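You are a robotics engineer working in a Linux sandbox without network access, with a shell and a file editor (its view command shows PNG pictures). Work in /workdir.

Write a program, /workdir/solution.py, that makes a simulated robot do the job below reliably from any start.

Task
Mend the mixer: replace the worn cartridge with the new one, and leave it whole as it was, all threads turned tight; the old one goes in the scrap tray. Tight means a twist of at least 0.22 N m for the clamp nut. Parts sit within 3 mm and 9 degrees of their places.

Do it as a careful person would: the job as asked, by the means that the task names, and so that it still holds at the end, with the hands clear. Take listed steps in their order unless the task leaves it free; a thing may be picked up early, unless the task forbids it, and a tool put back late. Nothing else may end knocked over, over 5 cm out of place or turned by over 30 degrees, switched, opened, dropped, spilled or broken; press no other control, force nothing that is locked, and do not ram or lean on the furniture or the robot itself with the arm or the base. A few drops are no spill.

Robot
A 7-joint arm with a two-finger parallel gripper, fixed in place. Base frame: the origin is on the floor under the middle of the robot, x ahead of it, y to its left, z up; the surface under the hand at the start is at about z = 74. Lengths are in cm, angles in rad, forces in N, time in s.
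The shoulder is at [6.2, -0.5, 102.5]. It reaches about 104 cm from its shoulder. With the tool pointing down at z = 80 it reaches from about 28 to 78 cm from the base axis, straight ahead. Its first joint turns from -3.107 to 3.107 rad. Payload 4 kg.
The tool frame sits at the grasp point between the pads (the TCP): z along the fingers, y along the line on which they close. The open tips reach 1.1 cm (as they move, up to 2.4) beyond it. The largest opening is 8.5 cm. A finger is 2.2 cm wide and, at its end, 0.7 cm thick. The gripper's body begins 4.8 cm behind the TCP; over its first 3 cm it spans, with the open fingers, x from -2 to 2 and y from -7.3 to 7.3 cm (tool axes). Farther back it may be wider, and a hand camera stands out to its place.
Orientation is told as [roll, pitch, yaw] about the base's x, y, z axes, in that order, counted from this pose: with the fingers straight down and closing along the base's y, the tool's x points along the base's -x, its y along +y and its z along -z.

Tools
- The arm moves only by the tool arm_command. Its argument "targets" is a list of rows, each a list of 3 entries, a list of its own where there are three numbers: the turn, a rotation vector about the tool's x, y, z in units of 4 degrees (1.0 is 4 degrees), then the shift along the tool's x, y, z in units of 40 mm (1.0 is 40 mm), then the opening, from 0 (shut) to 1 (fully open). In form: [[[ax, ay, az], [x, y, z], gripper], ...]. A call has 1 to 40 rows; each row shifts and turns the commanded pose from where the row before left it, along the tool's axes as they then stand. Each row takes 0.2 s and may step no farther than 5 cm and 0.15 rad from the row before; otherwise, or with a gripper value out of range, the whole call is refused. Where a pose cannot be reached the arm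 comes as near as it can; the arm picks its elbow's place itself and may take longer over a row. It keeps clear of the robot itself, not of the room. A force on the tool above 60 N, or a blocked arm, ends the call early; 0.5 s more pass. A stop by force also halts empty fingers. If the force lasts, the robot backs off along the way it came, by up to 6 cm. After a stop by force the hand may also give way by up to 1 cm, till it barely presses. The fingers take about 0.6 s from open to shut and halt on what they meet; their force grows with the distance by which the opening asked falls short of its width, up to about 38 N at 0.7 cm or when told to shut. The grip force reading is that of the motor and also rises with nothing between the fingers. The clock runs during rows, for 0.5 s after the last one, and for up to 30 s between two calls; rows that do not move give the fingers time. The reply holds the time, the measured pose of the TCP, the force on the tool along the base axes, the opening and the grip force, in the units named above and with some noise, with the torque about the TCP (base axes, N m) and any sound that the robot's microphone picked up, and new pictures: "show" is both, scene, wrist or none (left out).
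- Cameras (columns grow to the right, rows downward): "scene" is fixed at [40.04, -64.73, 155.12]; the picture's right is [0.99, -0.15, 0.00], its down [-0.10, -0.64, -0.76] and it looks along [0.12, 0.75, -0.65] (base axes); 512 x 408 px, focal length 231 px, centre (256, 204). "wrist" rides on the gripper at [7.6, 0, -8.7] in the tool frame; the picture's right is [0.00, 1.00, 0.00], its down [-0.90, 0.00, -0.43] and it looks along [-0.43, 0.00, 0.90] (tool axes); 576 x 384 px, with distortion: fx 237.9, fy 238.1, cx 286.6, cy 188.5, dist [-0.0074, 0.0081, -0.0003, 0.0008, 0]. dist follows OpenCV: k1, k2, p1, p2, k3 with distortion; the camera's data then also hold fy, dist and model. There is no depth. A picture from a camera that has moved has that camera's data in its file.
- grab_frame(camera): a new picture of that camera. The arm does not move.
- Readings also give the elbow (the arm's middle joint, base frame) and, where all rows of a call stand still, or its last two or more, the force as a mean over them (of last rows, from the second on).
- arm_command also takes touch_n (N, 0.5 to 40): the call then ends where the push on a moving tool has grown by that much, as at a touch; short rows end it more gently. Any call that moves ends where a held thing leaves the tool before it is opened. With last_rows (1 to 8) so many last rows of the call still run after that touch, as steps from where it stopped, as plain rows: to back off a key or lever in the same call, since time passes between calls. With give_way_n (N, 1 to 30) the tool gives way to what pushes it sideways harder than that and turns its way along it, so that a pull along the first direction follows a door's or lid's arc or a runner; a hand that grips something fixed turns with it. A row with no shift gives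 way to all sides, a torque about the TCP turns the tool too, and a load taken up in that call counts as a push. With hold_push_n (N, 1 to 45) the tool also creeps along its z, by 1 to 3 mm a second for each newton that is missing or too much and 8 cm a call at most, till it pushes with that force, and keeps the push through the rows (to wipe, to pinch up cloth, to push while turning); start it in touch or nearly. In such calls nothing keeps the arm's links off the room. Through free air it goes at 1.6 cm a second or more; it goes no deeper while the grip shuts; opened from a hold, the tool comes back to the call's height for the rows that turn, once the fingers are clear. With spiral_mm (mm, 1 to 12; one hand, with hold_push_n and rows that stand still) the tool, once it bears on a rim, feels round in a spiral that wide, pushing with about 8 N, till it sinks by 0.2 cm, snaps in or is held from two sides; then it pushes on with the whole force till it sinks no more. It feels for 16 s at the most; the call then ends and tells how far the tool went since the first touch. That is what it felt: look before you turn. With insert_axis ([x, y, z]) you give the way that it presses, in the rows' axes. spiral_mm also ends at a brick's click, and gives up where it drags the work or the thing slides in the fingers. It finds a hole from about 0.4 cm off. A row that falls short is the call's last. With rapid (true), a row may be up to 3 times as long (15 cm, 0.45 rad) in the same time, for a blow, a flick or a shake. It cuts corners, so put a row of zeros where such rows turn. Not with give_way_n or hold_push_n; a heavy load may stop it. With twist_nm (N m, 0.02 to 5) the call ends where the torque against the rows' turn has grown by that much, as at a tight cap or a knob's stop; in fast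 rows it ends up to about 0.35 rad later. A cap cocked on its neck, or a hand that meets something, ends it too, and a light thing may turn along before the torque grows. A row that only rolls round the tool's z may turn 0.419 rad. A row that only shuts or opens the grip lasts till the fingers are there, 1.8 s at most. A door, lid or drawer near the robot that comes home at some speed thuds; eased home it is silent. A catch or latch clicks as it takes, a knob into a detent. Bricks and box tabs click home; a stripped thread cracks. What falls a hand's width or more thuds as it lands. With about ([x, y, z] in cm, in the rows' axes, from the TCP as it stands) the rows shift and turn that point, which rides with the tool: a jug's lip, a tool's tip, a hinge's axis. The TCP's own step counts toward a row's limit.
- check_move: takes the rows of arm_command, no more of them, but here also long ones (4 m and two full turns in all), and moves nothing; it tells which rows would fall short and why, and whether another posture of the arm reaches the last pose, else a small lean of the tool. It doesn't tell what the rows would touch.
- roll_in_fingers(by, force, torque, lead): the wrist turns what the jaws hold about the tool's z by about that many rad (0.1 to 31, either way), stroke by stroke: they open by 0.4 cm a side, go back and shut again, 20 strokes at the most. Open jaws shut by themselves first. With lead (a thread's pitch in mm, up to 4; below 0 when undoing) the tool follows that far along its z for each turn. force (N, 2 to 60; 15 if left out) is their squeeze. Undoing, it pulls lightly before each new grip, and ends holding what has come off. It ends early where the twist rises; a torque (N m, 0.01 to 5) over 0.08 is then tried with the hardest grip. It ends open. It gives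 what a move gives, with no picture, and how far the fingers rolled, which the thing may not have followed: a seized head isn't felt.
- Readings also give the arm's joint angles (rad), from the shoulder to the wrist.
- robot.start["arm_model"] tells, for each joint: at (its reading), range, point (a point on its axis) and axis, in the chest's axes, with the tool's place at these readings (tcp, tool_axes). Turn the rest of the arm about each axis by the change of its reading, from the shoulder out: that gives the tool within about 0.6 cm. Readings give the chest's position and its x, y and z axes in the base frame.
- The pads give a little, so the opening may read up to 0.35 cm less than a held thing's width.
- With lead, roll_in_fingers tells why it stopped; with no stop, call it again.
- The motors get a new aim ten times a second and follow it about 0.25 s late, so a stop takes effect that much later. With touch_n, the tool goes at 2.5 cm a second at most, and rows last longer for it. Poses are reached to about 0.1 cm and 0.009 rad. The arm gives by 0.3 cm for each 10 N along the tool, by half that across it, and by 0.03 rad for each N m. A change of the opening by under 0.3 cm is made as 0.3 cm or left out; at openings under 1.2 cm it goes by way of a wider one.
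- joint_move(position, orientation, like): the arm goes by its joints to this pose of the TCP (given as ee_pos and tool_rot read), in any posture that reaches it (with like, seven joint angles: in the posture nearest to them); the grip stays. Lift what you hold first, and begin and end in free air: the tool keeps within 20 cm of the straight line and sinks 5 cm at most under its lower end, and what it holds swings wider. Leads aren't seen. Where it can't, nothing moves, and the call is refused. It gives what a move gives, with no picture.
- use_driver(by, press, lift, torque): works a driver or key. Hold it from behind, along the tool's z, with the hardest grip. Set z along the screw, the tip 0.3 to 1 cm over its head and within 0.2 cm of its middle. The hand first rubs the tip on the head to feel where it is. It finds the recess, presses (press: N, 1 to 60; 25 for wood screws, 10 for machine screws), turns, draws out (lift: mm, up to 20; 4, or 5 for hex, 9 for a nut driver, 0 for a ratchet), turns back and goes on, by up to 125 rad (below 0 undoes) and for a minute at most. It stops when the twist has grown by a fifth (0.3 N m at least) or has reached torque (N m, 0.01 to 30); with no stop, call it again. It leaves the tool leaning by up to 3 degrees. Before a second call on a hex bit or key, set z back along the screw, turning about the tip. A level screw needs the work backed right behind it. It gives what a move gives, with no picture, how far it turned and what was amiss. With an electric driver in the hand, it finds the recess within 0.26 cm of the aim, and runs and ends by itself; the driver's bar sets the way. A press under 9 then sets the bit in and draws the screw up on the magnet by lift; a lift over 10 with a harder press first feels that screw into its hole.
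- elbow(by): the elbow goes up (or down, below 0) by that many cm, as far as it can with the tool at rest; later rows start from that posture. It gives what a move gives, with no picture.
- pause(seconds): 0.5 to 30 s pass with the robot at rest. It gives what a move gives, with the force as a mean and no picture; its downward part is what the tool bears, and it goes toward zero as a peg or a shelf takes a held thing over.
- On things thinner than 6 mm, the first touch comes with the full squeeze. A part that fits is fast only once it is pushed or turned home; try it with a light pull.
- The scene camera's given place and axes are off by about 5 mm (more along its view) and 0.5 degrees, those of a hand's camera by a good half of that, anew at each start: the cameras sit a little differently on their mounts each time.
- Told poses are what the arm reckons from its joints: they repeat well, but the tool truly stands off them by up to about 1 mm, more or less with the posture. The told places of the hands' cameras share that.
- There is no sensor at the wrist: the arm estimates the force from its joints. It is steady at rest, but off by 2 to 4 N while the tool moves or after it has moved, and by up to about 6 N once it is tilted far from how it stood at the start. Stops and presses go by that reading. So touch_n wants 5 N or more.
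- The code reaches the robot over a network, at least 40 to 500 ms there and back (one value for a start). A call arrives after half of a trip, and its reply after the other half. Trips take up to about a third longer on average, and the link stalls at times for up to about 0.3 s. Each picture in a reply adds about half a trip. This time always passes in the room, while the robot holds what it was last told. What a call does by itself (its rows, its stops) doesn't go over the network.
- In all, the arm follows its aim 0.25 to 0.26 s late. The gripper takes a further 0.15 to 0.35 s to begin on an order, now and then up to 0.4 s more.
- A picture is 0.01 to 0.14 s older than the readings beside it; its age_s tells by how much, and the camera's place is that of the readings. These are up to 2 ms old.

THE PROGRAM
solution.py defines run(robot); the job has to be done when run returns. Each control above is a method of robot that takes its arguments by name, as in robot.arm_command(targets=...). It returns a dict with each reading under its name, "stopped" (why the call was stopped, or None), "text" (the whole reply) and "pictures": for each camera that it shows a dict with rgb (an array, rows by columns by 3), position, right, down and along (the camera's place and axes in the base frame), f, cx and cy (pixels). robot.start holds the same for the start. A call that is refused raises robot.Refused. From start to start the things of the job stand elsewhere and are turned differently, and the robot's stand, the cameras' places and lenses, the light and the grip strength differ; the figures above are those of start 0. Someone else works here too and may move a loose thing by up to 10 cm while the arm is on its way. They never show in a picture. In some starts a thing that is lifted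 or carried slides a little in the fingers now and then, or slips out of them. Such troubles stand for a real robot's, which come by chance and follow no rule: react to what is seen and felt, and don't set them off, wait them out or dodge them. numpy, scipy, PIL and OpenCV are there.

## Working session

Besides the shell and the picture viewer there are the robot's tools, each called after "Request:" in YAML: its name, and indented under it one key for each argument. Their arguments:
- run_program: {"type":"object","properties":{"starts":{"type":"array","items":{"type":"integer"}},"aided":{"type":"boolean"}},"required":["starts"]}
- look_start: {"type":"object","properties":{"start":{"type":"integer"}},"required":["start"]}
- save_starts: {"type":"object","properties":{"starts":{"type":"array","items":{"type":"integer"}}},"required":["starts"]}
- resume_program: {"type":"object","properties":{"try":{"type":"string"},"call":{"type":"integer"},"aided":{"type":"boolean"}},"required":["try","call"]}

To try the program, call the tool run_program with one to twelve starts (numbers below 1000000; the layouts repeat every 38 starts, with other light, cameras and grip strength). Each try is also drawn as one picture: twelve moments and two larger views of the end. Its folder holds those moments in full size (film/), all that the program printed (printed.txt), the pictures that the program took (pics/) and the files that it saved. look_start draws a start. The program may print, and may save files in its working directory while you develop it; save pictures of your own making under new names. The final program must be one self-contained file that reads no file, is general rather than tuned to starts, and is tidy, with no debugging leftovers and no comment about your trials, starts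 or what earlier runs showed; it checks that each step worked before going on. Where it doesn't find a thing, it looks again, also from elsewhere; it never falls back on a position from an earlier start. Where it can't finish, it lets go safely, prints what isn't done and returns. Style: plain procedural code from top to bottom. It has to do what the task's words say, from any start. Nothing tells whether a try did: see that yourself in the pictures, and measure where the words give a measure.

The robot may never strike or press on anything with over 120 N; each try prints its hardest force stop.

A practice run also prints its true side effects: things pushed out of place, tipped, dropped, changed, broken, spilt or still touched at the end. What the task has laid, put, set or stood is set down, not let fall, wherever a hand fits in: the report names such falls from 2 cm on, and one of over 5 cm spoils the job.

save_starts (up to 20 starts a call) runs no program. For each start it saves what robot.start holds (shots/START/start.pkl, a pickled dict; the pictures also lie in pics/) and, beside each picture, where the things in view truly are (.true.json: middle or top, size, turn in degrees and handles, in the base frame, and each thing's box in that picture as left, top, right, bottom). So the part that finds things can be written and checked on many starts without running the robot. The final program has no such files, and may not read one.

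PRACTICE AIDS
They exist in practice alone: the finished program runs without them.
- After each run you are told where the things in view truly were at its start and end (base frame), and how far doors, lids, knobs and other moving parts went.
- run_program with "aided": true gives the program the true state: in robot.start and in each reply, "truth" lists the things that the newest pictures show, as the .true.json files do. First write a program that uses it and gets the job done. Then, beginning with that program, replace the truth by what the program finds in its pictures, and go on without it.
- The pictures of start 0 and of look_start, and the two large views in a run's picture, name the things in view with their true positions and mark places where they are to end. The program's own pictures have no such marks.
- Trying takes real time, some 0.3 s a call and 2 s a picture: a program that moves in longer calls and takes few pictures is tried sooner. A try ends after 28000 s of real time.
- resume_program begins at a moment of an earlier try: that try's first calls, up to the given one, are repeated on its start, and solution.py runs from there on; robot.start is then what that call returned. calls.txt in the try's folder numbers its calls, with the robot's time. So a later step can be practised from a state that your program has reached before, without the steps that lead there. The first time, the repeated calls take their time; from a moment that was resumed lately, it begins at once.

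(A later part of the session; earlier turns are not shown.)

Request:
run_program:
  starts: [1,2,3,4,5,6,7,8,10,21,25,35]
  aided: true

```text
start 1: the program ran to its end; ended at 293 s after 147 calls; force stops 0; side effects: none; picture: runs/014_start1/film.png
truly, at the start (base frame, cm): new cartridge middle [60.5, -3.7, 77.9], turned -151.0 degrees; mixer lever middle [64.7, 9.0, 88.6], turned -90.0 degrees; trim dome middle [67.5, 9.0, 85.2], turned -90.0 degrees; scrap tray top [65.5, -21.0, 74.4], turned -90.0 degrees
truly, at the end (base frame, cm): new cartridge middle [58.6, -9.1, 75.7], turned -151.0 degrees; limit ring middle [53.5, 1.0, 74.5], turned -90.0 degrees; mixer lever middle [56.9, 17.9, 75.8], turned -90.0 degrees; clamp nut middle [49.5, 9.0, 74.9], turned 91.0 degrees; trim dome middle [66.5, 22.9, 75.7], turned -91.0 degrees; worn cartridge middle [65.5, -21.0, 78.3], turned -90.0 degrees; scrap tray top [65.5, -21.0, 74.4], turned -90.0 degrees; mixer leaflet middle [91.0, 17.2, 87.3], turned -70.0 degrees; scrap tray middle [65.5, -21.0, 75.5], turned -90.0 degrees
 0.8, 1.7] T [0.02, 0.6, 0.25] w 3.39 0.1 j [-0.1 -0.1  0.5]  
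   TRUE pre new cartridge [60.5, -3.7, 77.9] yaw -151.0 tilt 0 in hand [-0.04  0.16  8.98]
move t 281.8 p [60.5, -3.51, 81.93] [-0.002, 0.002, -2.643] F [2.7, 1.1, 1.9] T [-0.14, 0.34, 0.11] w 3.39 0.1 j [-0.1 -0.1  0.5]  
grip t 283.4 p [60.5, -3.52, 81.93] [0.0, 0.0, -2.634] F [4.4, 0.2, 2.1] T [-0.01, 0.59, 0.15] w 0.99 51.2 j [-0.1 -0.1  0.5]  
   TRUE picked new cartridge [60.5, -3.7, 77.9] yaw -151.0 tilt 0 in hand [-0.09  0.16  4.03]
move t 285.6 p [60.45, -3.54, 94.48] [-0.002, 0.0, -2.634] F [0.8, 0.9, -1.2] T [-0.09, -0.06, 0.09] w 0.99 51.1 j [-0.1 -0.1  0.5]  
   TRUE raised new cartridge [60.5, -3.7, 90.5] yaw -151.0 tilt 0 in hand [-0.03  0.17  3.98]
move t 287.8 p [65.12, 4.62, 94.4] [0.005, -0.002, -1.942] F [1.8, 1.1, 0.5] T [-0.2, 0.07, -0.05] w 0.0 41.1 j [-0.  -0.2  1. ] stopped in row 6: the held thing left the tool; the commanded pose is now the measured one ['heard: thud']
LOST stopped in row 6: the held thing left the tool; the commanded pose is now the measured one
move t 292.6 p [65.02, 4.66, 104.01] [0.007, 0.002, -1.944] F [1.9, 1.9, -3.4] T [-0.13, 0.2, 0.07] w 8.52 0.0 j [-0.  -0.2  1. ]  
{'new cartridge': {'name': 'new cartridge', 'centre': [58.6, -9.1, 75.7], 'size': [3.5, 3.8, 7.8], 'yaw': -151.0, 'tilt': 90, 'foot_top_z': [73.1, 78.2]}, 'mixer lever': {'name': 'mixer lever', 'centre': [56.9, 17.9, 75.8], 'size': [4.0, 9.4, 3.5], 'yaw': -90.0, 'tilt': 0, 'foot_top_z': [74.0, 77.5]}, 'trim dome': {'name': 'trim dome', 'centre': [66.5, 22.9, 75.7], 'size': [5.5, 5.5, 3.4], 'yaw': -91.0, 'tilt': 0, 'foot_top_z': [74.0, 77.3]}, 'scrap tray top': {'name': 'scrap tray', 'top': [65.5, -21.0, 74.4], 'size': [10.0, 12.0], 'yaw': -90.0}, 'mixer leaflet': {'name': 'mixer leaflet', 'centre': [91.0, 17.2, 87.3], 'size': [42.0, 19.3, 26.5], 'yaw': -70.0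, 'tilt': 0, 'foot_top_z': [74.0, 100.5]}, 'scrap tray': {'name': 'scrap tray', 'centre': [65.5, -21.0, 75.5], 'size': [11.0, 13.0, 3.0], 'yaw': -90.0, 'tilt': 0, 'foot_top_z': [74.0, 77.0]}, 'limit ring': {'name': 'limit ring', 'centre': [53.5, 1.0, 74.5], 'size': [3.4, 3.4, 1.0], 'yaw': -90.0, 'tilt': 0, 'foot_top_z': [74.0, 75.0]}, 'worn cartridge': {'name': 'worn cartridge', 'centre': [65.5, -21.0, 78.3], 'size': [3.5, 3.8, 7.8], 'yaw': -90.0, 'tilt': 0, 'foot_top_z': [74.4, 82.2]}, 'clamp nut': {'name': 'clamp nut', 'centre': [49.5, 9.0, 74.9], 'size': [4.8, 4.8, 1.7], 'yaw': 91.0, 'tilt': 0, 'foot_top_z': [74.0, 75.7]}}

start 2: the program ran to its end; ended at 515 s after 262 calls; force stops 0; side effects: none; picture: runs/014_start2/film.png
truly, at the start (base frame, cm): new cartridge middle [62.3, -11.0, 77.9], turned -17.0 degrees; mixer lever middle [64.7, 9.0, 88.6], turned -90.0 degrees; trim dome middle [67.5, 9.0, 85.2], turned -90.0 degrees; scrap tray top [65.5, -21.0, 74.4], turned -90.0 degrees; scrap tray middle [65.5, -21.0, 75.5], turned -90.0 degrees
truly, at the end (base frame, cm): mixer lever middle [64.8, 9.0, 88.6], turned -90.0 degrees; trim dome middle [67.5, 9.0, 85.2], turned -90.0 degrees; worn cartridge middle [65.6, -21.1, 78.3], turned -90.0 degrees; scrap tray top [65.5, -21.0, 74.4], turned -90.0 degrees; mixer leaflet middle [90.0, 10.1, 87.3], turned -76.0 degrees; scrap tray middle [65.5, -21.0, 75.5], turned -90.0 degrees
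1.8] [-0.004, -0.004, -3.142] F [-1.4, -1.4, -2.2] T [0.25, -0.03, 0.23] w 6.41 0.1 j [-0. -0.  0.]  
   TRUE pre mixer lever [56.8, 0.1, 75.8] yaw -90.0 tilt 0 in hand [-2.68  0.05  6.01]
move t 499.8 p [59.44, 0.09, 76.81] [-0.004, -0.004, -3.142] F [1.0, -0.3, 0.0] T [0.14, 0.28, 0.2] w 6.41 0.0 j [-0. -0.  0.]  
grip t 501.3 p [59.44, 0.14, 76.84] [-0.005, -0.002, -3.142] F [0.9, 0.0, 0.0] T [0.13, 0.28, 0.21] w 4.01 43.0 j [-0. -0.  0.]  
   TRUE picked mixer lever [56.7, 0.1, 75.8] yaw -89.0 tilt 0 in hand [-2.74  0.05  1.05]
move t 503.2 p [59.49, 0.11, 92.89] [-0.004, -0.002, -3.142] F [-0.4, -2.0, -2.4] T [0.42, 0.13, 0.08] w 4.01 42.9 j [-0. -0.  0.]  
   TRUE raised mixer lever [56.8, 0.1, 91.8] yaw -89.0 tilt 0 in hand [-2.69  0.02  1.1 ]
move t 504.8 p [67.53, 9.04, 92.78] [-0.002, -0.005, -3.141] F [-1.5, -4.4, -3.7] T [0.7, 0.05, 0.22] w 4.01 43.4 j [ 0.1  0.  -0.1]  
   TRUE over mixer lever [64.8, 9.0, 91.8] yaw -89.0 tilt 0 in hand [-2.73  0.04  0.99]
move t 505.7 p [67.55, 9.04, 92.34] [-0.003, -0.002, -3.142] F [-1.0, -3.9, -2.6] T [0.62, 0.06, 0.18] w 4.01 42.9 j [ 0.1  0.  -0.1]  
 fix t 506.5 p [67.46, 8.96, 92.34] [-0.003, -0.002, -3.142] F [-0.5, -3.6, -2.8] T [0.55, 0.15, 0.16] w 4.01 42.9 j [ 0.1  0.  -0.1]  
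 fix t 507.3 p [67.56, 9.02, 92.33] [-0.003, -0.002, -3.14] F [-1.9, -3.5, -3.3] T [0.56, -0.05, 0.16] w 4.01 42.5 j [ 0.1  0.  -0.1]  
touch t 510.5 p [67.57, 9.01, 89.81] [-0.003, -0.002, -3.14] F [-1.1, -2.4, -1.4] T [0.52, 0.13, 0.28] w 4.01 42.7 j [ 0.1  0.  -0.1] stopped in row 13: the force on the tool changed by as much as was asked; the commanded po 
   TRUE touch mixer lever [64.9, 9.0, 88.8] yaw -89.0 tilt 0 in hand [-2.67  0.01  1.02]
   TRUE pressed mixer lever [64.9, 9.0, 88.8] yaw -89.0 tilt 0 in hand [-2.67  0.01  1.02]
grip t 512.2 p [67.57, 9.01, 89.81] [-0.003, -0.002, -3.142] F [-0.9, -2.4, -1.8] T [0.52, 0.13, 0.27] w 6.36 0.1 j [ 0.1  0.  -0.1]  
move t 513.2 p [67.57, 9.05, 94.81] [0.002, 0.002, -3.14] F [-2.6, -2.2, -2.8] T [0.38, -0.2, 0.19] w 6.36 0.0 j [ 0.1  0.  -0.1]  
   TRUE let mixer lever [64.8, 9.0, 88.6] yaw -90.0 tilt 3 in hand [-2.78  0.03  6.2 ]
move t 514.1 p [67.49, 8.95, 95.97] [0.002, 0.002, -3.142] F [-1.5, -2.3, -3.3] T [0.33, 0.0, 0.11] w 6.36 0.1 j [ 0.1  0.  -0.1]  
move t 515.3 p [59.89, 9.04, 96.02] [0.002, 0.003, -3.142] F [1.0, -1.7, -2.7] T [0.39, 0.33, 0.16] w 8.52 0.1 j [ 0.2 -0.  -0.2]  
   TRUE end mixer lever [64.8, 9.0, 88.6] yaw -90.0 tilt 3 in hand [4.89 0.02 7.43]

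start 3: the program ran to its end; ended at 538 s after 262 calls; force stops 0; side effects: none; picture: runs/014_start3/film.png
truly, at the start (base frame, cm): new cartridge middle [51.7, 2.5, 77.9], turned 108.0 degrees; mixer lever middle [59.7, 9.0, 88.6], turned -90.0 degrees; trim dome middle [62.5, 9.0, 85.2], turned -90.0 degrees; scrap tray top [60.5, -21.0, 74.4], turned -90.0 degrees
truly, at the end (base frame, cm): mixer lever middle [59.8, 9.0, 88.6], turned -90.0 degrees; trim dome middle [62.5, 9.0, 85.2], turned -91.0 degrees; worn cartridge middle [60.8, -21.0, 78.3], turned -90.0 degrees; scrap tray top [60.5, -21.0, 74.4], turned -90.0 degrees; mixer leaflet middle [85.7, 13.4, 87.3], turned -74.0 degrees; scrap tray middle [60.5, -21.0, 75.5], turned -90.0 degrees
e mixer lever [51.9, 18.0, 75.8] yaw -90.0 tilt 0 in hand [-2.61  0.08  6.08]
move t 517.8 p [54.55, 18.0, 76.78] [-0.005, -0.004, 3.14] F [1.2, -0.3, 0.3] T [0.15, 0.19, 0.0] w 6.43 0.0 j [ 0.3 -0.  -0.4]  
grip t 519.9 p [54.55, 18.01, 76.79] [-0.005, -0.004, 3.14] F [1.4, -0.3, 0.1] T [0.16, 0.2, -0.01] w 4.01 40.6 j [ 0.3 -0.  -0.4]  
   TRUE picked mixer lever [51.8, 18.0, 75.8] yaw -90.0 tilt 0 in hand [-2.75  0.02  1.  ]
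move t 522.7 p [54.59, 18.02, 92.84] [-0.005, -0.004, 3.14] F [1.0, 0.5, -2.3] T [-0.13, 0.29, 0.1] w 4.01 40.5 j [ 0.3 -0.  -0.4]  
   TRUE raised mixer lever [51.9, 18.0, 91.8] yaw -90.0 tilt 0 in hand [-2.69  0.03  1.05]
move t 525.0 p [62.46, 9.05, 92.8] [-0.005, -0.004, 3.14] F [2.3, 0.1, -2.4] T [0.04, 0.37, -0.05] w 4.01 40.5 j [ 0.2 -0.  -0.2]  
   TRUE over mixer lever [59.8, 9.1, 91.8] yaw -90.0 tilt 0 in hand [-2.66 -0.04  1.01]
move t 526.0 p [62.5, 9.06, 92.27] [-0.005, -0.004, 3.14] F [2.2, 0.0, -1.3] T [0.02, 0.41, -0.01] w 4.01 40.4 j [ 0.2 -0.  -0.2]  
 fix t 526.8 p [62.46, 8.88, 92.31] [-0.005, -0.004, 3.14] F [2.2, 0.4, -2.2] T [-0.03, 0.42, 0.02] w 4.01 41.0 j [ 0.1 -0.  -0.2]  
 fix t 527.6 p [62.4, 9.01, 92.28] [-0.005, -0.004, 3.14] F [3.0, 0.1, -1.8] T [0.01, 0.52, 0.03] w 4.01 41.0 j [ 0.2 -0.  -0.2]  
 fix t 528.5 p [62.47, 8.87, 92.39] [-0.005, -0.004, 3.14] F [2.6, 0.3, -2.3] T [-0.05, 0.48, 0.02] w 4.01 40.6 j [ 0.1 -0.  -0.2]  
touch t 531.6 p [62.5, 8.98, 89.78] [-0.005, -0.004, 3.14] F [3.2, 0.9, 2.4] T [-0.05, 0.45, -0.01] w 4.01 40.7 j [ 0.2 -0.  -0.2] stopped in row 13: the force on the tool changed by as much as was asked; the commanded po 
   TRUE touch mixer lever [59.8, 9.0, 88.8] yaw -90.0 tilt 0 in hand [-2.7  -0.01  0.99]
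   TRUE pressed mixer lever [59.8, 9.0, 88.8] yaw -90.0 tilt 0 in hand [-2.7  -0.01  0.99]
grip t 533.6 p [62.4, 8.92, 89.78] [-0.005, -0.004, 3.14] F [2.8, 0.4, 1.1] T [-0.09, 0.5, 0.01] w 6.39 0.1 j [ 0.2 -0.  -0.2]  
move t 535.4 p [62.47, 8.82, 94.72] [0.002, -0.002, 3.14] F [2.0, -0.2, -0.2] T [0.0, 0.41, 0.04] w 6.36 0.1 j [ 0.2  0.  -0.2]  
   TRUE let mixer lever [59.8, 9.0, 88.6] yaw -90.0 tilt 3 in hand [-2.66 -0.19  6.12]
move t 536.4 p [62.54, 9.05, 96.05] [0.002, -0.002, 3.14] F [2.1, -1.0, -2.5] T [0.1, 0.35, 0.0] w 6.36 0.0 j [ 0.2  0.  -0.2]  
move t 537.6 p [54.86, 9.01, 96.0] [0.002, 0.002, 3.14] F [3.2, 0.4, -0.2] T [-0.11, 0.45, -0.04] w 8.53 0.1 j [ 0.2 -0.  -0.2]  
   TRUE end mixer lever [59.8, 9.0, 88.6] yaw -90.0 tilt 3 in hand [ 4.93 -0.01  7.41]

start 4: the program ran to its end; ended at 555 s after 267 calls; force stops 0; side effects: none; picture: runs/014_start4/film.png
truly, at the start (base frame, cm): new cartridge middle [54.3, -20.7, 77.9], turned 83.0 degrees; mixer lever middle [59.7, 4.0, 88.6], turned -90.0 degrees; trim dome middle [62.5, 4.0, 85.2], turned -90.0 degrees; scrap tray top [69.4, -12.3, 74.4], turned 177.0 degrees
truly, at the end (base frame, cm): mixer lever middle [59.8, 4.1, 88.6], turned -90.0 degrees; trim dome middle [62.5, 4.0, 85.2], turned -90.0 degrees; worn cartridge middle [69.6, -12.2, 78.3], turned -90.0 degrees; scrap tray top [69.4, -12.3, 74.4], turned 177.0 degrees; scrap tray middle [69.4, -12.3, 75.5], turned 177.0 degrees; mixer leaflet middle [91.9, -5.9, 87.3], turned -88.0 degrees
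e mixer lever [51.9, -5.1, 75.8] yaw -90.0 tilt 0 in hand [-2.72  0.03  6.05]
move t 535.0 p [54.57, -5.06, 76.84] [-0.005, 0.0, -3.138] F [0.7, 0.5, 1.0] T [-0.06, 0.18, 0.36] w 6.4 0.1 j [-0.1 -0.   0.1]  
grip t 537.2 p [54.54, -5.07, 76.81] [-0.005, 0.0, -3.138] F [0.7, 0.3, 1.0] T [-0.02, 0.2, 0.36] w 3.99 41.9 j [-0.1 -0.   0.1]  
   TRUE picked mixer lever [51.9, -5.1, 75.8] yaw -90.0 tilt 0 in hand [-2.64  0.03  1.01]
move t 539.4 p [54.57, -5.15, 92.89] [-0.005, -0.002, -3.14] F [-0.2, 1.2, -1.5] T [-0.19, -0.12, 0.05] w 3.99 42.5 j [-0.1 -0.   0.1]  
   TRUE raised mixer lever [52.0, -5.1, 91.9] yaw -90.0 tilt 0 in hand [-2.57 -0.05  1.  ]
move t 541.3 p [62.49, 3.95, 92.85] [-0.004, 0.0, -3.138] F [-1.1, 0.9, -0.3] T [-0.19, -0.34, 0.2] w 3.99 42.6 j [ 0.1 -0.  -0.1]  
   TRUE over mixer lever [59.8, 4.0, 91.8] yaw -90.0 tilt 0 in hand [-2.69 -0.06  1.05]
move t 542.5 p [62.39, 3.88, 92.41] [-0.005, 0.0, -3.138] F [-0.3, 0.9, 0.2] T [-0.16, -0.22, 0.31] w 3.99 43.6 j [ 0.1 -0.  -0.1]  
 fix t 543.3 p [62.54, 4.01, 92.3] [-0.005, 0.0, -3.138] F [0.9, 1.4, -0.4] T [-0.26, -0.1, 0.27] w 3.99 43.1 j [ 0.1 -0.  -0.1]  
 fix t 544.4 p [62.54, 3.89, 92.25] [-0.005, 0.0, -3.138] F [0.1, 1.4, 0.0] T [-0.22, -0.15, 0.27] w 3.99 42.8 j [ 0.1 -0.  -0.1]  
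 fix t 545.3 p [62.44, 3.93, 92.34] [-0.005, 0.0, -3.138] F [-0.3, 0.7, -0.9] T [-0.06, -0.19, 0.19] w 3.99 42.9 j [ 0.1 -0.  -0.1]  
touch t 548.7 p [62.5, 4.03, 89.8] [-0.005, 0.0, -3.138] F [0.2, 1.8, 0.6] T [-0.24, 0.05, 0.2] w 3.99 43.0 j [ 0.1 -0.  -0.1] stopped in row 14: the force on the tool changed by as much as was asked; the commanded po 
   TRUE touch mixer lever [59.9, 4.0, 88.8] yaw -90.0 tilt 0 in hand [-2.6   0.03  1.  ]
   TRUE pressed mixer lever [59.9, 4.0, 88.8] yaw -90.0 tilt 0 in hand [-2.6   0.03  1.  ]
grip t 550.8 p [62.51, 4.03, 89.8] [-0.005, 0.0, -3.138] F [0.5, 2.0, 0.3] T [-0.27, 0.04, 0.2] w 6.37 0.1 j [ 0.1 -0.  -0.1]  
move t 551.9 p [62.42, 3.98, 94.86] [0.003, 0.0, -3.138] F [0.6, 0.6, -0.7] T [-0.19, 0.11, 0.01] w 6.37 0.0 j [ 0.1 -0.  -0.1]  
   TRUE let mixer lever [59.8, 4.1, 88.6] yaw -90.0 tilt 3 in hand [-2.62 -0.15  6.26]
move t 553.1 p [62.56, 4.05, 95.92] [-0.005, 0.0, 3.135] F [-1.2, 1.6, -0.7] T [-0.33, -0.23, 0.11] w 6.37 0.1 j [ 0.1 -0.  -0.1]  
move t 554.3 p [54.91, 4.11, 95.92] [-0.005, 0.002, 3.137] F [-0.8, 1.4, 0.6] T [-0.09, -0.2, 0.13] w 8.5 0.1 j [ 0.1 -0.  -0.1]  
   TRUE end mixer lever [59.8, 4.1, 88.6] yaw -90.0 tilt 3 in hand [4.88 0.02 7.33]

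start 5: the program ran to its end; ended at 481 s after 255 calls; force stops 0; side effects: none; picture: runs/014_start5/film.png
truly, at the start (base frame, cm): new cartridge middle [64.3, 2.6, 77.9], turned 164.0 degrees; mixer lever middle [59.7, 19.0, 88.6], turned -90.0 degrees; trim dome middle [62.5, 19.0, 85.2], turned -90.0 degrees; scrap tray top [52.6, 0.2, 74.4], turned 97.0 degrees
truly, at the end (base frame, cm): mixer lever middle [59.8, 19.0, 88.6], turned -90.0 degrees; trim dome middle [62.5, 19.0, 85.2], turned -90.0 degrees; worn cartridge middle [52.8, 0.2, 78.3], turned -90.0 degrees; scrap tray top [52.6, 0.2, 74.4], turned 97.0 degrees; scrap tray middle [52.6, 0.2, 75.5], turned 97.0 degrees; mixer leaflet middle [82.7, 25.5, 87.3], turned -87.0 degrees
[54.74, 28.13, 81.78] [0.002, 0.002, 3.14] F [1.3, 2.1, 1.3] T [-0.53, 0.05, -0.07] w 6.4 0.1 j [ 0.5 -0.  -0.5]  
 fix t 462.6 p [54.59, 28.12, 81.78] [0.002, 0.004, 3.14] F [1.3, 1.9, 0.6] T [-0.5, 0.02, -0.12] w 6.4 0.0 j [ 0.5 -0.  -0.5]  
   TRUE pre mixer lever [51.9, 28.1, 75.8] yaw -90.0 tilt 0 in hand [-2.71  0.01  5.97]
move t 465.3 p [54.57, 28.08, 76.79] [0.002, 0.002, 3.14] F [0.0, 1.1, 1.7] T [-0.1, -0.09, 0.05] w 6.4 0.1 j [ 0.5 -0.  -0.5]  
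grip t 467.3 p [54.57, 28.07, 76.8] [0.002, 0.002, 3.14] F [-0.1, 1.0, 1.8] T [-0.08, -0.09, 0.05] w 3.99 41.5 j [ 0.5 -0.  -0.5]  
   TRUE picked mixer lever [51.9, 28.1, 75.8] yaw -90.0 tilt 0 in hand [-2.67 -0.03  0.99]
move t 469.2 p [54.51, 28.05, 92.8] [0.003, 0.002, 3.14] F [0.9, 0.8, -0.8] T [-0.05, -0.16, -0.03] w 3.99 41.7 j [ 0.5 -0.  -0.5]  
   TRUE raised mixer lever [51.8, 28.1, 91.8] yaw -90.0 tilt 0 in hand [-2.71 -0.05  0.99]
move t 471.0 p [62.41, 18.95, 92.85] [0.003, 0.002, 3.14] F [0.8, 1.4, 2.5] T [-0.13, 0.0, 0.01] w 3.99 41.5 j [ 0.3  0.  -0.3]  
   TRUE over mixer lever [59.7, 19.0, 91.8] yaw -90.0 tilt 0 in hand [-2.71 -0.05  1.04]
move t 471.8 p [62.41, 18.97, 92.27] [0.002, 0.002, 3.14] F [0.8, 1.3, 1.7] T [-0.14, -0.03, -0.08] w 3.99 41.9 j [ 0.3  0.  -0.3]  
 fix t 472.6 p [62.55, 18.94, 92.37] [0.002, 0.002, 3.14] F [1.1, 1.5, 1.7] T [-0.2, 0.03, -0.09] w 3.99 41.4 j [ 0.3  0.  -0.3]  
touch t 475.9 p [62.52, 18.95, 89.79] [0.002, 0.002, 3.14] F [1.2, 1.0, 3.1] T [-0.12, -0.03, -0.15] w 3.99 41.3 j [ 0.3  0.  -0.3] stopped in row 14: the force on the tool changed by as much as was asked; the commanded po 
   TRUE touch mixer lever [59.9, 19.0, 88.8] yaw -90.0 tilt 0 in hand [-2.62 -0.05  0.98]
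   TRUE pressed mixer lever [59.9, 19.0, 88.8] yaw -90.0 tilt 0 in hand [-2.62 -0.05  0.98]
grip t 477.4 p [62.53, 18.95, 89.79] [0.002, 0.002, 3.14] F [1.5, 1.0, 2.9] T [-0.12, -0.03, -0.16] w 6.37 0.1 j [ 0.3  0.  -0.3]  
move t 478.4 p [62.58, 18.93, 94.85] [0.002, 0.004, 3.14] F [0.7, 1.2, 1.4] T [-0.1, 0.12, -0.12] w 6.37 0.1 j [ 0.3  0.  -0.3]  
   TRUE let mixer lever [59.8, 19.0, 88.6] yaw -90.0 tilt 3 in hand [-2.81 -0.08  6.24]
move t 479.4 p [62.48, 18.98, 95.93] [0.0, -0.007, -3.135] F [0.1, 1.0, 1.3] T [-0.09, -0.06, 0.16] w 6.37 0.0 j [ 0.3  0.  -0.3]  
move t 480.5 p [54.82, 18.96, 95.96] [0.0, -0.003, -3.135] F [0.3, -0.2, 2.2] T [-0.1, -0.22, -0.31] w 8.51 0.0 j [ 0.4 -0.  -0.4]  
   TRUE end mixer lever [59.8, 19.0, 88.6] yaw -90.0 tilt 3 in hand [ 5.   -0.01  7.35]

start 6: the program ran to its end; ended at 525 s after 257 calls; force stops 0; side effects: none; picture: runs/014_start6/film.png
truly, at the start (base frame, cm): new cartridge middle [61.7, -12.8, 77.9], turned 143.0 degrees; mixer lever middle [59.7, 4.0, 88.6], turned -90.0 degrees; trim dome middle [62.5, 4.0, 85.2], turned -90.0 degrees; scrap tray top [60.5, -26.0, 74.4], turned -90.0 degrees
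truly, at the end (base frame, cm): mixer lever middle [59.8, 4.0, 88.6], turned -90.0 degrees; trim dome middle [62.5, 4.0, 85.2], turned -90.0 degrees; worn cartridge middle [60.5, -26.0, 78.3], turned -90.0 degrees; scrap tray top [60.5, -26.0, 74.4], turned -90.0 degrees; mixer leaflet middle [88.8, 8.3, 87.3], turned -100.0 degrees; scrap tray middle [60.5, -26.0, 75.5], turned -90.0 degrees
.1]  
   TRUE nadir mixer lever [51.9, -5.1, 75.8] yaw -89.0 tilt 0 in hand [ 4.72  0.05 18.28]
move t 503.6 p [54.69, -5.01, 93.98] [0.002, 0.0, -3.122] F [-0.8, -0.8, 0.9] T [0.17, -0.13, 0.07] w 6.44 0.2 j [-0.1  0.   0.1]  
move t 505.3 p [54.62, -5.05, 81.78] [0.002, 0.0, -3.124] F [-0.5, -1.3, 1.4] T [0.15, -0.02, -0.02] w 6.44 0.0 j [-0.1  0.   0.1]  
   TRUE pre mixer lever [51.9, -5.1, 75.8] yaw -89.0 tilt 0 in hand [-2.72 -0.01  5.98]
move t 508.2 p [54.67, -5.07, 76.77] [0.002, 0.0, -3.124] F [-0.4, -0.3, 1.0] T [0.23, -0.14, 0.09] w 6.44 0.1 j [-0.1  0.   0.1]  
grip t 510.2 p [54.65, -5.08, 76.78] [0.002, 0.0, -3.124] F [-0.4, -0.4, 1.0] T [0.25, -0.16, 0.09] w 4.0 47.4 j [-0.1  0.   0.1]  
   TRUE picked mixer lever [51.9, -5.1, 75.8] yaw -89.0 tilt 0 in hand [-2.75 -0.03  0.98]
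move t 512.5 p [54.59, -5.02, 92.88] [0.002, 0.0, -3.124] F [0.6, -0.1, -1.6] T [0.09, 0.01, -0.46] w 4.0 47.1 j [-0.1  0.   0.1]  
   TRUE raised mixer lever [51.9, -5.1, 91.9] yaw -89.0 tilt 0 in hand [-2.69  0.03  0.98]
move t 514.5 p [62.57, 3.98, 92.78] [0.005, -0.002, -3.142] F [-0.1, -1.4, -1.3] T [0.29, -0.14, 0.03] w 4.0 47.6 j [ 0.1  0.  -0.1]  
   TRUE over mixer lever [59.9, 4.0, 91.8] yaw -90.0 tilt 0 in hand [-2.67 -0.02  0.99]
move t 515.7 p [62.43, 4.0, 92.28] [0.004, -0.002, -3.14] F [-0.2, -1.5, -1.3] T [0.22, -0.21, 0.03] w 4.0 47.7 j [ 0.1  0.  -0.1]  
touch t 519.0 p [62.53, 4.01, 89.74] [0.004, -0.002, -3.14] F [-1.8, -1.3, -0.1] T [0.13, -0.26, -0.15] w 4.0 47.4 j [ 0.1  0.  -0.1] stopped in row 14: the force on the tool changed by as much as was asked; the commanded po 
   TRUE touch mixer lever [59.8, 4.0, 88.8] yaw -90.0 tilt 0 in hand [-2.73  0.    0.95]
   TRUE pressed mixer lever [59.8, 4.0, 88.8] yaw -90.0 tilt 0 in hand [-2.73  0.    0.95]
grip t 521.2 p [62.55, 4.01, 89.75] [0.004, -0.002, -3.14] F [-1.3, -1.4, -0.6] T [0.12, -0.26, -0.16] w 6.48 0.1 j [ 0.1  0.  -0.1]  
move t 522.3 p [62.5, 4.03, 94.74] [0.004, -0.002, -3.142] F [-0.4, -2.2, -0.5] T [0.51, -0.12, -0.23] w 6.48 0.1 j [ 0.1  0.  -0.1]  
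   TRUE let mixer lever [59.8, 4.0, 88.6] yaw -90.0 tilt 3 in hand [-2.69  0.01  6.15]
move t 523.4 p [62.51, 3.99, 96.04] [-0.006, 0.005, -3.14] F [-0.9, -0.7, -0.2] T [0.39, -0.12, -0.38] w 6.48 0.0 j [ 0.1  0.  -0.1]  
move t 524.7 p [54.94, 3.98, 96.02] [-0.005, 0.007, -3.14] F [-0.4, -1.4, -0.1] T [0.31, -0.18, -0.24] w 8.53 0.1 j [ 0.1  0.  -0.1]  
   TRUE end mixer lever [59.8, 4.0, 88.6] yaw -90.0 tilt 3 in hand [4.81 0.03 7.45]

start 7: the program ran to its end; ended at 626 s after 243 calls; force stops 0; side effects: none; picture: runs/014_start7/film.png
truly, at the start (base frame, cm): new cartridge middle [59.0, -4.3, 77.9], turned -112.0 degrees; mixer lever middle [69.7, 4.0, 88.6], turned -90.0 degrees; trim dome middle [72.5, 4.0, 85.2], turned -90.0 degrees; scrap tray top [70.5, -26.0, 74.4], turned -90.0 degrees
truly, at the end (base frame, cm): new cartridge middle [72.7, 4.0, 84.9], turned -90.0 degrees; limit ring middle [72.5, 4.0, 85.8], turned -89.0 degrees; mixer lever middle [54.4, 11.2, 75.6], turned -2.0 degrees; trim dome middle [72.5, 4.0, 85.2], turned -81.0 degrees; worn cartridge middle [70.8, -26.1, 78.3], turned -90.0 degrees; scrap tray top [70.5, -26.0, 74.4], turned -90.0 degrees; mixer leaflet middle [95.2, 8.6, 87.3], turned -94.0 degrees
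tilt 0 in hand [ 4.94 -0.07 18.23]
move t 609.0 p [64.6, 12.8, 93.93] [0.002, -0.005, -3.142] F [-1.2, 0.6, -0.9] T [-0.04, -0.24, -0.04] w 6.4 0.0 j [ 0.2 -0.  -0.2]  
move t 611.0 p [64.61, 12.88, 81.81] [0.002, -0.003, -3.14] F [-1.6, -0.1, 0.1] T [0.09, -0.26, 0.03] w 6.4 0.1 j [ 0.2 -0.  -0.2]  
   TRUE pre mixer lever [61.9, 12.9, 75.8] yaw -90.0 tilt 0 in hand [-2.69 -0.04  6.02]
move t 614.6 p [64.56, 12.88, 76.76] [0.002, -0.003, -3.14] F [-1.0, 0.0, 1.1] T [-0.14, -0.21, 0.0] w 6.4 0.1 j [ 0.2 -0.  -0.2]  
grip t 616.9 p [64.56, 12.88, 76.83] [0.002, -0.003, -3.14] F [-1.1, -0.5, 1.3] T [-0.08, -0.24, -0.01] w 4.0 43.3 j [ 0.2 -0.  -0.2]  
   TRUE picked mixer lever [61.9, 12.8, 75.8] yaw -91.0 tilt 0 in hand [-2.66  0.07  1.04]
move t 619.6 p [64.59, 12.89, 92.3] [0.0, 0.005, -3.14] F [-1.7, 0.2, 1.3] T [-0.01, -0.33, -0.06] w 2.88 1.3 j [ 0.2 -0.  -0.2] stopped in row 6: the held thing left the tool; the commanded pose is now the measured one 
LOST stopped in row 6: the held thing left the tool; the commanded pose is now the measured one
move t 625.1 p [64.52, 12.89, 103.93] [-0.004, -0.002, -3.14] F [-1.6, 0.6, -0.3] T [-0.02, -0.32, -0.06] w 8.48 0.1 j [ 0.2 -0.  -0.2]  
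{'new cartridge': {'name': 'new cartridge', 'centre': [72.7, 4.0, 84.9], 'size': [3.5, 3.8, 7.8], 'yaw': -90.0, 'tilt': 0, 'foot_top_z': [81.0, 88.8]}, 'mixer lever': {'name': 'mixer lever', 'centre': [54.4, 11.2, 75.6], 'size': [4.0, 9.4, 3.5], 'yaw': -2.0, 'tilt': 90, 'foot_top_z': [73.1, 78.2]}, 'trim dome': {'name': 'trim dome', 'centre': [72.5, 4.0, 85.2], 'size': [5.5, 5.5, 3.4], 'yaw': -81.0, 'tilt': 0, 'foot_top_z': [83.5, 86.9]}, 'scrap tray top': {'name': 'scrap tray', 'top': [70.5, -26.0, 74.4], 'size': [10.0, 12.0], 'yaw': -90.0}, 'mixer leaflet': {'name': 'mixer leaflet', 'centre': [95.2, 8.6, 87.3], 'size': [42.0, 19.3, 26.5], 'yaw': -94.0, 'tilt': 0, 'foot_top_z': [74.0, 100.5]}, 'scrap tray': {'name': 'scrap tray', 'centre': [70.5, -26.0, 75.5], 'size': [11.0, 13.0, 3.0], 'yaw': -90.0, 'tilt': 0, 'foot_top_z': [74.0, 77.0]}, 'limit ring': {'name': 'limit ring', 'centre': [72.5, 4.0, 85.8], 'size': [3.4, 3.4, 1.0], 'yaw': -89.0, 'tilt': 0, 'foot_top_z': [85.3, 86.3]}, 'worn cartridge': {'name': 'worn cartridge', 'centre': [70.8, -26.1, 78.3], 'size': [3.5, 3.8, 7.8], 'yaw': -90.0, 'tilt': 0, 'foot_top_z': [74.4, 82.2]}, 'clamp nut': {'name': 'clamp nut', 'centre': [72.5, 4.0, 84.4], 'size': [4.8, 4.8, 1.7], 'yaw': 108.0, 'tilt': 0, 'foot_top_z': [83.6, 85.3]}}

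start 8: the program crashed; ended at 0 s after 1 calls; force stops 0; side effects: none; picture: runs/014_start8/film.png
truly, at the start (base frame, cm): new cartridge middle [75.5, 2.5, 77.9], turned 91.0 degrees; mixer lever middle [69.7, 19.0, 88.6], turned -90.0 degrees; trim dome middle [72.5, 19.0, 85.2], turned -90.0 degrees; scrap tray top [61.3, 8.5, 74.4], turned -162.0 degrees
truly, at the end (base frame, cm): new cartridge middle [75.5, 2.5, 77.9], turned 91.0 degrees; mixer lever middle [69.7, 19.0, 88.6], turned -90.0 degrees; trim dome middle [72.5, 19.0, 85.2], turned -90.0 degrees; scrap tray top [61.3, 8.5, 74.4], turned -162.0 degrees
Traceback (most recent call last):
  File "solution.py", line 180, in run
    try: job(robot)
         ~~~^^^^^^^
  File "solution.py", line 117, in job
    note(robot.joint_move(position=list(p),orientation=[0,0,wrap(psi)],like=[az,0.5,0,1.2,0,1.4,0]),'joint'); sync()
         ~~~~~~~~~~~~~~~~^^^^^^^^^^^^^^^^^^^^^^^^^^^^^^^^^^^^^^^^^^^^^^^^^^^^^^^^^^^^^^^^^^^^^^^^^^
Refused: it found no way there; nothing moved

start 10: the program ran to its end; ended at 584 s after 252 calls; force stops 0; side effects: none; picture: runs/014_start10/film.png
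truly, at the start (base frame, cm): new cartridge middle [73.4, 13.8, 77.9], turned 169.0 degrees; mixer lever middle [69.7, 4.0, 88.6], turned -90.0 degrees; trim dome middle [72.5, 4.0, 85.2], turned -90.0 degrees; scrap tray top [61.6, -15.8, 74.4], turned 9.0 degrees; scrap tray middle [61.6, -15.8, 75.5], turned 9.0 degrees
truly, at the end (base frame, cm): mixer lever middle [69.8, 4.0, 88.6], turned -90.0 degrees; trim dome middle [72.5, 4.0, 85.2], turned -89.0 degrees; worn cartridge middle [61.6, -15.9, 78.3], turned -90.0 degrees; scrap tray top [61.6, -15.8, 74.4], turned 9.0 degrees; scrap tray middle [61.6, -15.8, 75.5], turned 9.0 degrees; mixer leaflet middle [97.9, 3.9, 87.3], turned -78.0 degrees
3 0.1 j [ 0.2 -0.  -0.3]  
   TRUE nadir mixer lever [61.9, 13.0, 75.8] yaw -91.0 tilt 0 in hand [ 4.89 -0.12 18.16]
move t 559.1 p [64.55, 13.05, 94.06] [0.003, 0.002, 3.128] F [-1.2, -0.4, 0.3] T [0.07, -0.26, -0.05] w 6.43 0.0 j [ 0.2  0.  -0.2]  
move t 560.9 p [64.59, 12.96, 81.83] [0.003, 0.0, 3.128] F [-0.2, -1.4, 1.3] T [0.13, -0.11, 0.02] w 6.43 0.1 j [ 0.2  0.  -0.2]  
   TRUE pre mixer lever [61.9, 13.0, 75.8] yaw -91.0 tilt 0 in hand [-2.69 -0.02  6.03]
move t 564.2 p [64.62, 12.98, 76.77] [0.003, 0.002, 3.128] F [0.2, -2.0, 0.1] T [0.22, 0.03, -0.04] w 6.43 0.0 j [ 0.2  0.  -0.2]  
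grip t 566.6 p [64.62, 12.97, 76.81] [0.003, 0.002, 3.128] F [0.2, -1.9, 0.1] T [0.19, 0.02, -0.06] w 4.0 44.5 j [ 0.2  0.  -0.2]  
   TRUE picked mixer lever [61.9, 13.0, 75.8] yaw -90.0 tilt 0 in hand [-2.72  0.    1.  ]
move t 569.2 p [64.54, 12.97, 92.87] [0.003, 0.002, 3.128] F [0.8, -0.6, 1.5] T [0.0, -0.01, 0.01] w 4.0 44.6 j [ 0.2  0.  -0.2]  
   TRUE raised mixer lever [61.9, 13.0, 91.8] yaw -90.0 tilt 0 in hand [-2.64  0.    1.06]
move t 571.3 p [72.49, 4.06, 92.96] [0.002, 0.0, 3.136] F [0.8, 0.6, -0.2] T [-0.2, -0.01, 0.02] w 4.0 45.0 j [ 0.1  0.  -0.1]  
   TRUE over mixer lever [69.8, 4.1, 91.8] yaw -90.0 tilt 0 in hand [-2.69 -0.03  1.16]
move t 573.5 p [72.44, 3.96, 92.27] [0.003, 0.0, 3.136] F [0.9, -0.4, -0.2] T [0.02, 0.05, 0.03] w 4.0 44.6 j [ 0.1  0.  -0.1]  
touch t 577.0 p [72.53, 4.0, 89.82] [0.003, 0.002, 3.136] F [1.0, -0.3, 2.6] T [0.03, -0.08, -0.06] w 4.0 44.2 j [ 0.1  0.  -0.1] stopped in row 13: the force on the tool changed by as much as was asked; the commanded po 
   TRUE touch mixer lever [69.8, 4.0, 88.8] yaw -90.0 tilt 0 in hand [-2.73  0.01  1.01]
   TRUE pressed mixer lever [69.8, 4.0, 88.8] yaw -90.0 tilt 0 in hand [-2.73  0.01  1.01]
grip t 579.8 p [72.46, 3.91, 89.81] [0.003, 0.002, 3.136] F [0.9, -1.3, 1.3] T [0.1, 0.05, -0.01] w 6.36 0.0 j [ 0.1  0.  -0.1]  
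move t 581.0 p [72.44, 4.02, 94.82] [0.003, 0.002, 3.136] F [0.4, -0.7, -1.1] T [0.2, 0.02, -0.18] w 6.36 0.1 j [ 0.1  0.  -0.1]  
   TRUE let mixer lever [69.8, 4.0, 88.6] yaw -90.0 tilt 3 in hand [-2.65  0.02  6.21]
move t 582.5 p [72.45, 3.89, 95.98] [-0.005, -0.002, -3.138] F [-0.7, -1.7, -0.1] T [0.16, -0.16, -0.14] w 6.36 0.2 j [ 0.1  0.  -0.1]  
move t 583.9 p [64.89, 3.94, 96.07] [-0.005, 0.002, -3.138] F [2.2, -0.7, 0.4] T [0.04, 0.12, -0.12] w 8.53 0.1 j [ 0.1 -0.  -0.1]  
   TRUE end mixer lever [69.8, 4.0, 88.6] yaw -90.0 tilt 3 in hand [ 4.9  -0.    7.48]

start 21: the program crashed; ended at 300 s after 139 calls; force stops 0; side effects: none; picture: runs/014_start21/film.png
truly, at the start (base frame, cm): new cartridge middle [77.0, -4.5, 77.9], turned 147.0 degrees; mixer lever middle [59.7, 4.0, 88.6], turned -90.0 degrees; trim dome middle [62.5, 4.0, 85.2], turned -90.0 degrees; scrap tray top [60.9, -14.9, 74.4], turned 72.0 degrees
truly, at the end (base frame, cm): new cartridge middle [77.0, -4.5, 77.9], turned 147.0 degrees; limit ring middle [50.6, -5.1, 74.5], turned -90.0 degrees; mixer lever middle [51.9, 13.0, 75.8], turned -90.0 degrees; clamp nut middle [44.7, 4.0, 74.9], turned 89.0 degrees; trim dome middle [61.4, 18.1, 75.7], turned -90.0 degrees; worn cartridge middle [61.0, -14.9, 78.3], turned -90.0 degrees; scrap tray top [60.9, -14.9, 74.4], turned 71.0 degrees; mixer leaflet middle [93.4, 11.6, 87.3], turned -91.0 degrees; scrap tray middle [60.9, -14.9, 75.5], turned 71.0 degrees
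 -0.002, 3.138] F [1.2, -0.9, 0.2] T [0.19, 0.08, -0.03] w 3.36 0.0 j [-0.3 -0.   0.3]  
   TRUE released worn cartridge [61.0, -14.9, 78.3] yaw -90.0 tilt 0 in hand [0.21 0.06 4.01]
move t 285.7 p [60.82, -14.95, 93.91] [0.002, 0.002, 3.14] F [0.5, -0.1, -1.4] T [-0.05, 0.1, -0.06] w 3.36 0.0 j [-0.3 -0.   0.3]  
   TRUE tray {'name': 'scrap tray', 'top': [60.9, -14.9, 74.4], 'size': [10.0, 12.0], 'yaw': 71.0}
move t 288.0 p [54.86, 4.01, 94.05] [0.002, 0.002, 3.136] F [2.3, -0.8, -2.3] T [0.08, 0.15, -0.09] w 8.51 0.1 j [ 0.1 -0.  -0.1]  
move t 291.4 p [69.53, -4.36, 94.12] [-0.002, 0.002, 3.136] F [0.1, -0.3, -1.9] T [-0.05, -0.11, 0.01] w 8.51 0.0 j [-0.1 -0.   0.1]  
   TRUE nadir new cartridge [77.0, -4.5, 77.9] yaw 147.0 tilt 0 in hand [ 7.44  0.13 16.23]
move t 295.0 p [75.98, -4.36, 94.03] [-0.007, 0.004, 2.637] F [0.5, 0.3, -1.8] T [-0.13, 0.11, -0.01] w 3.44 0.1 j [-0.1  0.1 -0.4]  ['out of reach, approached as far as the arm can: row 5 (row 5: joint 4 at its end (1 is at the shoulder); short by 1.1 cm and 0.07 rad)']
LOST reach
move t 300.3 p [75.83, -4.42, 94.95] [-0.007, 0.007, 2.637] F [1.2, 1.0, -1.2] T [-0.27, 0.05, -0.06] w 8.51 0.2 j [-0.1  0.1 -0.4]  ['out of reach, approached as far as the arm can: row 1 (row 1: joint 4 at its end (1 is at the shoulder); short by 1.6 cm and 0.0 rad)']
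Traceback (most recent call last):
  File "solution.py", line 180, in run
    try: job(robot)
         ~~~^^^^^^^
  File "solution.py", line 157, in job
    q=pick(name)
  File "solution.py", line 91, in pick
    move(at(c,20),yaw,g=(w+2.4)/8.5)
    ~~~~^^^^^^^^^^^^^^^^^^^^^^^^^^^^
  File "solution.py", line 30, in move
    if 'out of reach' in r['text'] and tag!='calib': sync(); raise Lost('reach')
                                                             ^^^^^^^^^^^^^^^^^^^
<run_path>.Lost: reach

During handling of the above exception, another exception occurred:

Traceback (most recent call last):
  File "solution.py", line 184, in run
    move(at(S.p,30),g=1); snap('lost2'); print(S.true)
    ~~~~^^^^^^^^^^^^^^^^
  File "solution.py", line 30, in move
    if 'out of reach' in r['text'] and tag!='calib': sync(); raise Lost('reach')
                                                             ^^^^^^^^^^^^^^^^^^^
<run_path>.Lost: reach

start 25: the program ran to its end; ended at 516 s after 271 calls; force stops 0; side effects: none; picture: runs/014_start25/film.png
truly, at the start (base frame, cm): new cartridge middle [49.1, -47.5, 77.9], turned 135.0 degrees; mixer lever middle [38.0, -53.6, 88.6], turned -135.0 degrees; trim dome middle [40.0, -55.5, 85.2], turned -135.0 degrees; scrap tray top [23.8, -59.7, 74.4], turned -116.0 degrees
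truly, at the end (base frame, cm): mixer lever middle [38.1, -53.6, 88.6], turned -135.0 degrees; trim dome middle [40.0, -55.5, 85.2], turned -142.0 degrees; worn cartridge middle [23.8, -59.7, 78.3], turned -135.0 degrees; scrap tray top [23.8, -59.7, 74.4], turned -116.0 degrees; scrap tray middle [23.8, -59.7, 75.5], turned -116.0 degrees; mixer leaflet middle [51.1, -70.7, 87.3], turned -139.0 degrees
4  6.03]
move t 499.6 p [40.61, -43.56, 76.84] [0.002, -0.006, 2.356] F [-1.0, -0.6, -1.1] T [0.14, -0.12, 0.08] w 6.4 0.1 j [-0.8  0.1  0.2]  
grip t 501.4 p [40.6, -43.56, 76.87] [0.002, -0.004, 2.356] F [-1.6, -0.8, -0.9] T [0.15, -0.19, 0.09] w 3.99 40.6 j [-0.8  0.1  0.2]  
   TRUE picked mixer lever [38.7, -41.7, 75.8] yaw -135.0 tilt 0 in hand [-2.65  0.03  1.08]
move t 503.5 p [40.69, -43.6, 92.96] [0.004, -0.004, 2.356] F [-2.4, -0.5, -1.1] T [-0.01, -0.29, -0.15] w 3.99 41.0 j [-0.8  0.2  0.2]  
   TRUE raised mixer lever [38.7, -41.8, 91.7] yaw -132.0 tilt 4 in hand [-2.67  0.13  1.27]
move t 505.2 p [39.98, -55.54, 92.88] [0.002, -0.004, 2.356] F [-2.3, -0.1, -1.2] T [0.0, -0.33, 0.01] w 3.99 40.4 j [-1.   0.2  0.3]  
   TRUE over mixer lever [38.0, -53.7, 91.6] yaw -132.0 tilt 4 in hand [-2.7   0.1   1.29]
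move t 506.2 p [40.03, -55.57, 92.3] [0.002, -0.006, 2.356] F [0.5, 0.9, -1.1] T [-0.16, 0.08, 0.06] w 3.99 41.2 j [-1.   0.2  0.3]  
 fix t 507.0 p [39.9, -55.55, 92.42] [0.002, -0.004, 2.356] F [-1.3, -0.7, -0.4] T [0.11, -0.18, -0.01] w 3.99 40.6 j [-1.   0.2  0.3]  
 fix t 507.8 p [40.03, -55.58, 92.27] [0.002, -0.006, 2.356] F [-1.6, -1.7, -0.1] T [0.23, -0.19, 0.01] w 3.99 40.7 j [-1.   0.2  0.3]  
 fix t 508.6 p [39.93, -55.47, 92.28] [0.002, -0.004, 2.356] F [-0.4, -0.8, 0.2] T [0.12, -0.04, 0.03] w 3.99 40.4 j [-1.   0.2  0.3]  
touch t 510.8 p [39.91, -55.48, 90.92] [0.002, -0.006, 2.354] F [-2.4, -0.4, 2.1] T [0.04, -0.27, 0.02] w 3.99 40.8 j [-1.   0.2  0.3] stopped in row 8: the force on the tool changed by as much as was asked; the commanded pos 
   TRUE touch mixer lever [37.9, -53.7, 89.6] yaw -132.0 tilt 4 in hand [-2.67  0.17  1.34]
   TRUE pressed mixer lever [37.9, -53.7, 89.6] yaw -132.0 tilt 4 in hand [-2.67  0.17  1.34]
grip t 512.6 p [39.91, -55.48, 90.93] [0.002, -0.004, 2.354] F [-2.4, -0.1, 2.0] T [0.0, -0.29, 0.07] w 6.37 0.0 j [-1.   0.2  0.3]  
move t 513.6 p [39.92, -55.46, 95.89] [-0.003, 0.0, 2.354] F [-0.6, -0.7, -0.8] T [0.09, -0.1, 0.07] w 6.37 0.1 j [-1.   0.2  0.3]  
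   TRUE let mixer lever [38.1, -53.6, 88.6] yaw -135.0 tilt 3 in hand [-2.6  -0.    7.29]
move t 514.5 p [40.04, -55.51, 96.03] [-0.003, 0.0, 2.354] F [-0.7, -0.1, 0.1] T [0.02, -0.08, -0.01] w 6.37 0.0 j [-1.   0.2  0.3]  
move t 515.7 p [34.58, -50.14, 96.04] [0.002, 0.005, 2.361] F [0.4, 0.2, 0.3] T [0.06, 0.0, -0.04] w 8.51 0.0 j [-1.   0.2  0.3]  
   TRUE end mixer lever [38.1, -53.6, 88.6] yaw -135.0 tilt 3 in hand [ 4.9  -0.03  7.46]

start 35: the program crashed; ended at 276 s after 146 calls; force stops 0; side effects: none; picture: runs/014_start35/film.png
truly, at the start (base frame, cm): new cartridge middle [78.4, -9.8, 77.9], turned -162.0 degrees; mixer lever middle [69.7, -1.0, 88.6], turned -90.0 degrees; trim dome middle [72.5, -1.0, 85.2], turned -90.0 degrees; scrap tray top [64.7, -23.5, 74.4], turned 154.0 degrees
truly, at the end (base frame, cm): new cartridge middle [78.4, -9.8, 77.9], turned -162.0 degrees; limit ring middle [60.6, -10.0, 74.5], turned -90.0 degrees; mixer lever middle [62.0, 7.9, 75.8], turned -90.0 degrees; clamp nut middle [54.5, -1.0, 74.9], turned -90.0 degrees; trim dome middle [71.4, 13.0, 75.7], turned -90.0 degrees; worn cartridge middle [64.9, -23.5, 78.3], turned -90.0 degrees; scrap tray top [64.7, -23.5, 74.4], turned 154.0 degrees; mixer leaflet middle [97.8, -12.0, 87.3], turned -81.0 degrees; scrap tray middle [64.7, -23.5, 75.5], turned 154.0 degrees
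, -0.002, -3.14] F [0.1, 0.9, -1.5] T [-0.07, -0.04, 0.27] w 3.36 0.0 j [-0.3  0.2  0.5]  
   TRUE released worn cartridge [64.9, -23.5, 78.3] yaw -90.0 tilt 0 in hand [ 0.16 -0.02  3.94]
move t 266.4 p [64.63, -23.43, 93.99] [0.002, 0.002, -3.14] F [0.5, 1.0, -1.8] T [-0.18, 0.05, 0.1] w 3.36 0.1 j [-0.3  0.2  0.5]  
   TRUE tray {'name': 'scrap tray', 'top': [64.7, -23.5, 74.4], 'size': [10.0, 12.0], 'yaw': 154.0}
move t 268.6 p [64.91, -1.02, 94.0] [0.004, 0.003, 3.142] F [0.0, -0.3, -0.4] T [0.1, -0.03, 0.12] w 8.52 0.0 j [0.1 0.2 0.1]  
move t 270.1 p [70.81, -9.6, 93.92] [-0.002, 0.002, 3.142] F [2.4, 0.9, -0.4] T [-0.19, 0.29, 0.09] w 8.52 0.0 j [-0.1  0.2  0.2]  
   TRUE nadir new cartridge [78.4, -9.8, 77.9] yaw -162.0 tilt 0 in hand [ 7.56  0.24 16.03]
move t 271.8 p [75.51, -9.64, 93.92] [0.006, 0.003, -2.941] F [0.5, 0.3, -1.7] T [-0.22, -0.03, 0.32] w 3.45 0.1 j [-0.1  0.2  0.3]  ['out of reach, approached as far as the arm can: row 2 (row 2: joint 4 at its end (1 is at the shoulder); short by 0.3 cm and 0.017 rad)']
LOST reach
move t 276.1 p [75.31, -9.59, 94.87] [0.005, 0.007, -2.941] F [2.0, -0.3, -1.4] T [-0.04, 0.24, 0.14] w 8.49 0.0 j [-0.1  0.2  0.3]  ['out of reach, approached as far as the arm can: row 1 (row 1: joint 4 at its end (1 is at the shoulder); short by 1.6 cm and 0.0 rad)']
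Traceback (most recent call last):
  File "solution.py", line 180, in run
    try: job(robot)
         ~~~^^^^^^^
  File "solution.py", line 157, in job
    q=pick(name)
  File "solution.py", line 91, in pick
    move(at(c,20),yaw,g=(w+2.4)/8.5)
    ~~~~^^^^^^^^^^^^^^^^^^^^^^^^^^^^
  File "solution.py", line 30, in move
    if 'out of reach' in r['text'] and tag!='calib': sync(); raise Lost('reach')
                                                             ^^^^^^^^^^^^^^^^^^^
<run_path>.Lost: reach

During handling of the above exception, another exception occurred:

Traceback (most recent call last):
  File "solution.py", line 184, in run
    move(at(S.p,30),g=1); snap('lost2'); print(S.true)
    ~~~~^^^^^^^^^^^^^^^^
  File "solution.py", line 30, in move
    if 'out of reach' in r['text'] and tag!='calib': sync(); raise Lost('reach')
                                                             ^^^^^^^^^^^^^^^^^^^
<run_path>.Lost: reach
```

```bash
cd /workdir; ls runs
```

```text
003_start9
004_start9
005_start9
006_start9
007_start9
008_start9
009_start9
010_start9
011_start9
012_start9
013_start0
013_start20
014_start1
014_start10
014_start2
014_start21
014_start25
014_start3
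014_start35
014_start4
014_start5
014_start6
014_start7
014_start8
```

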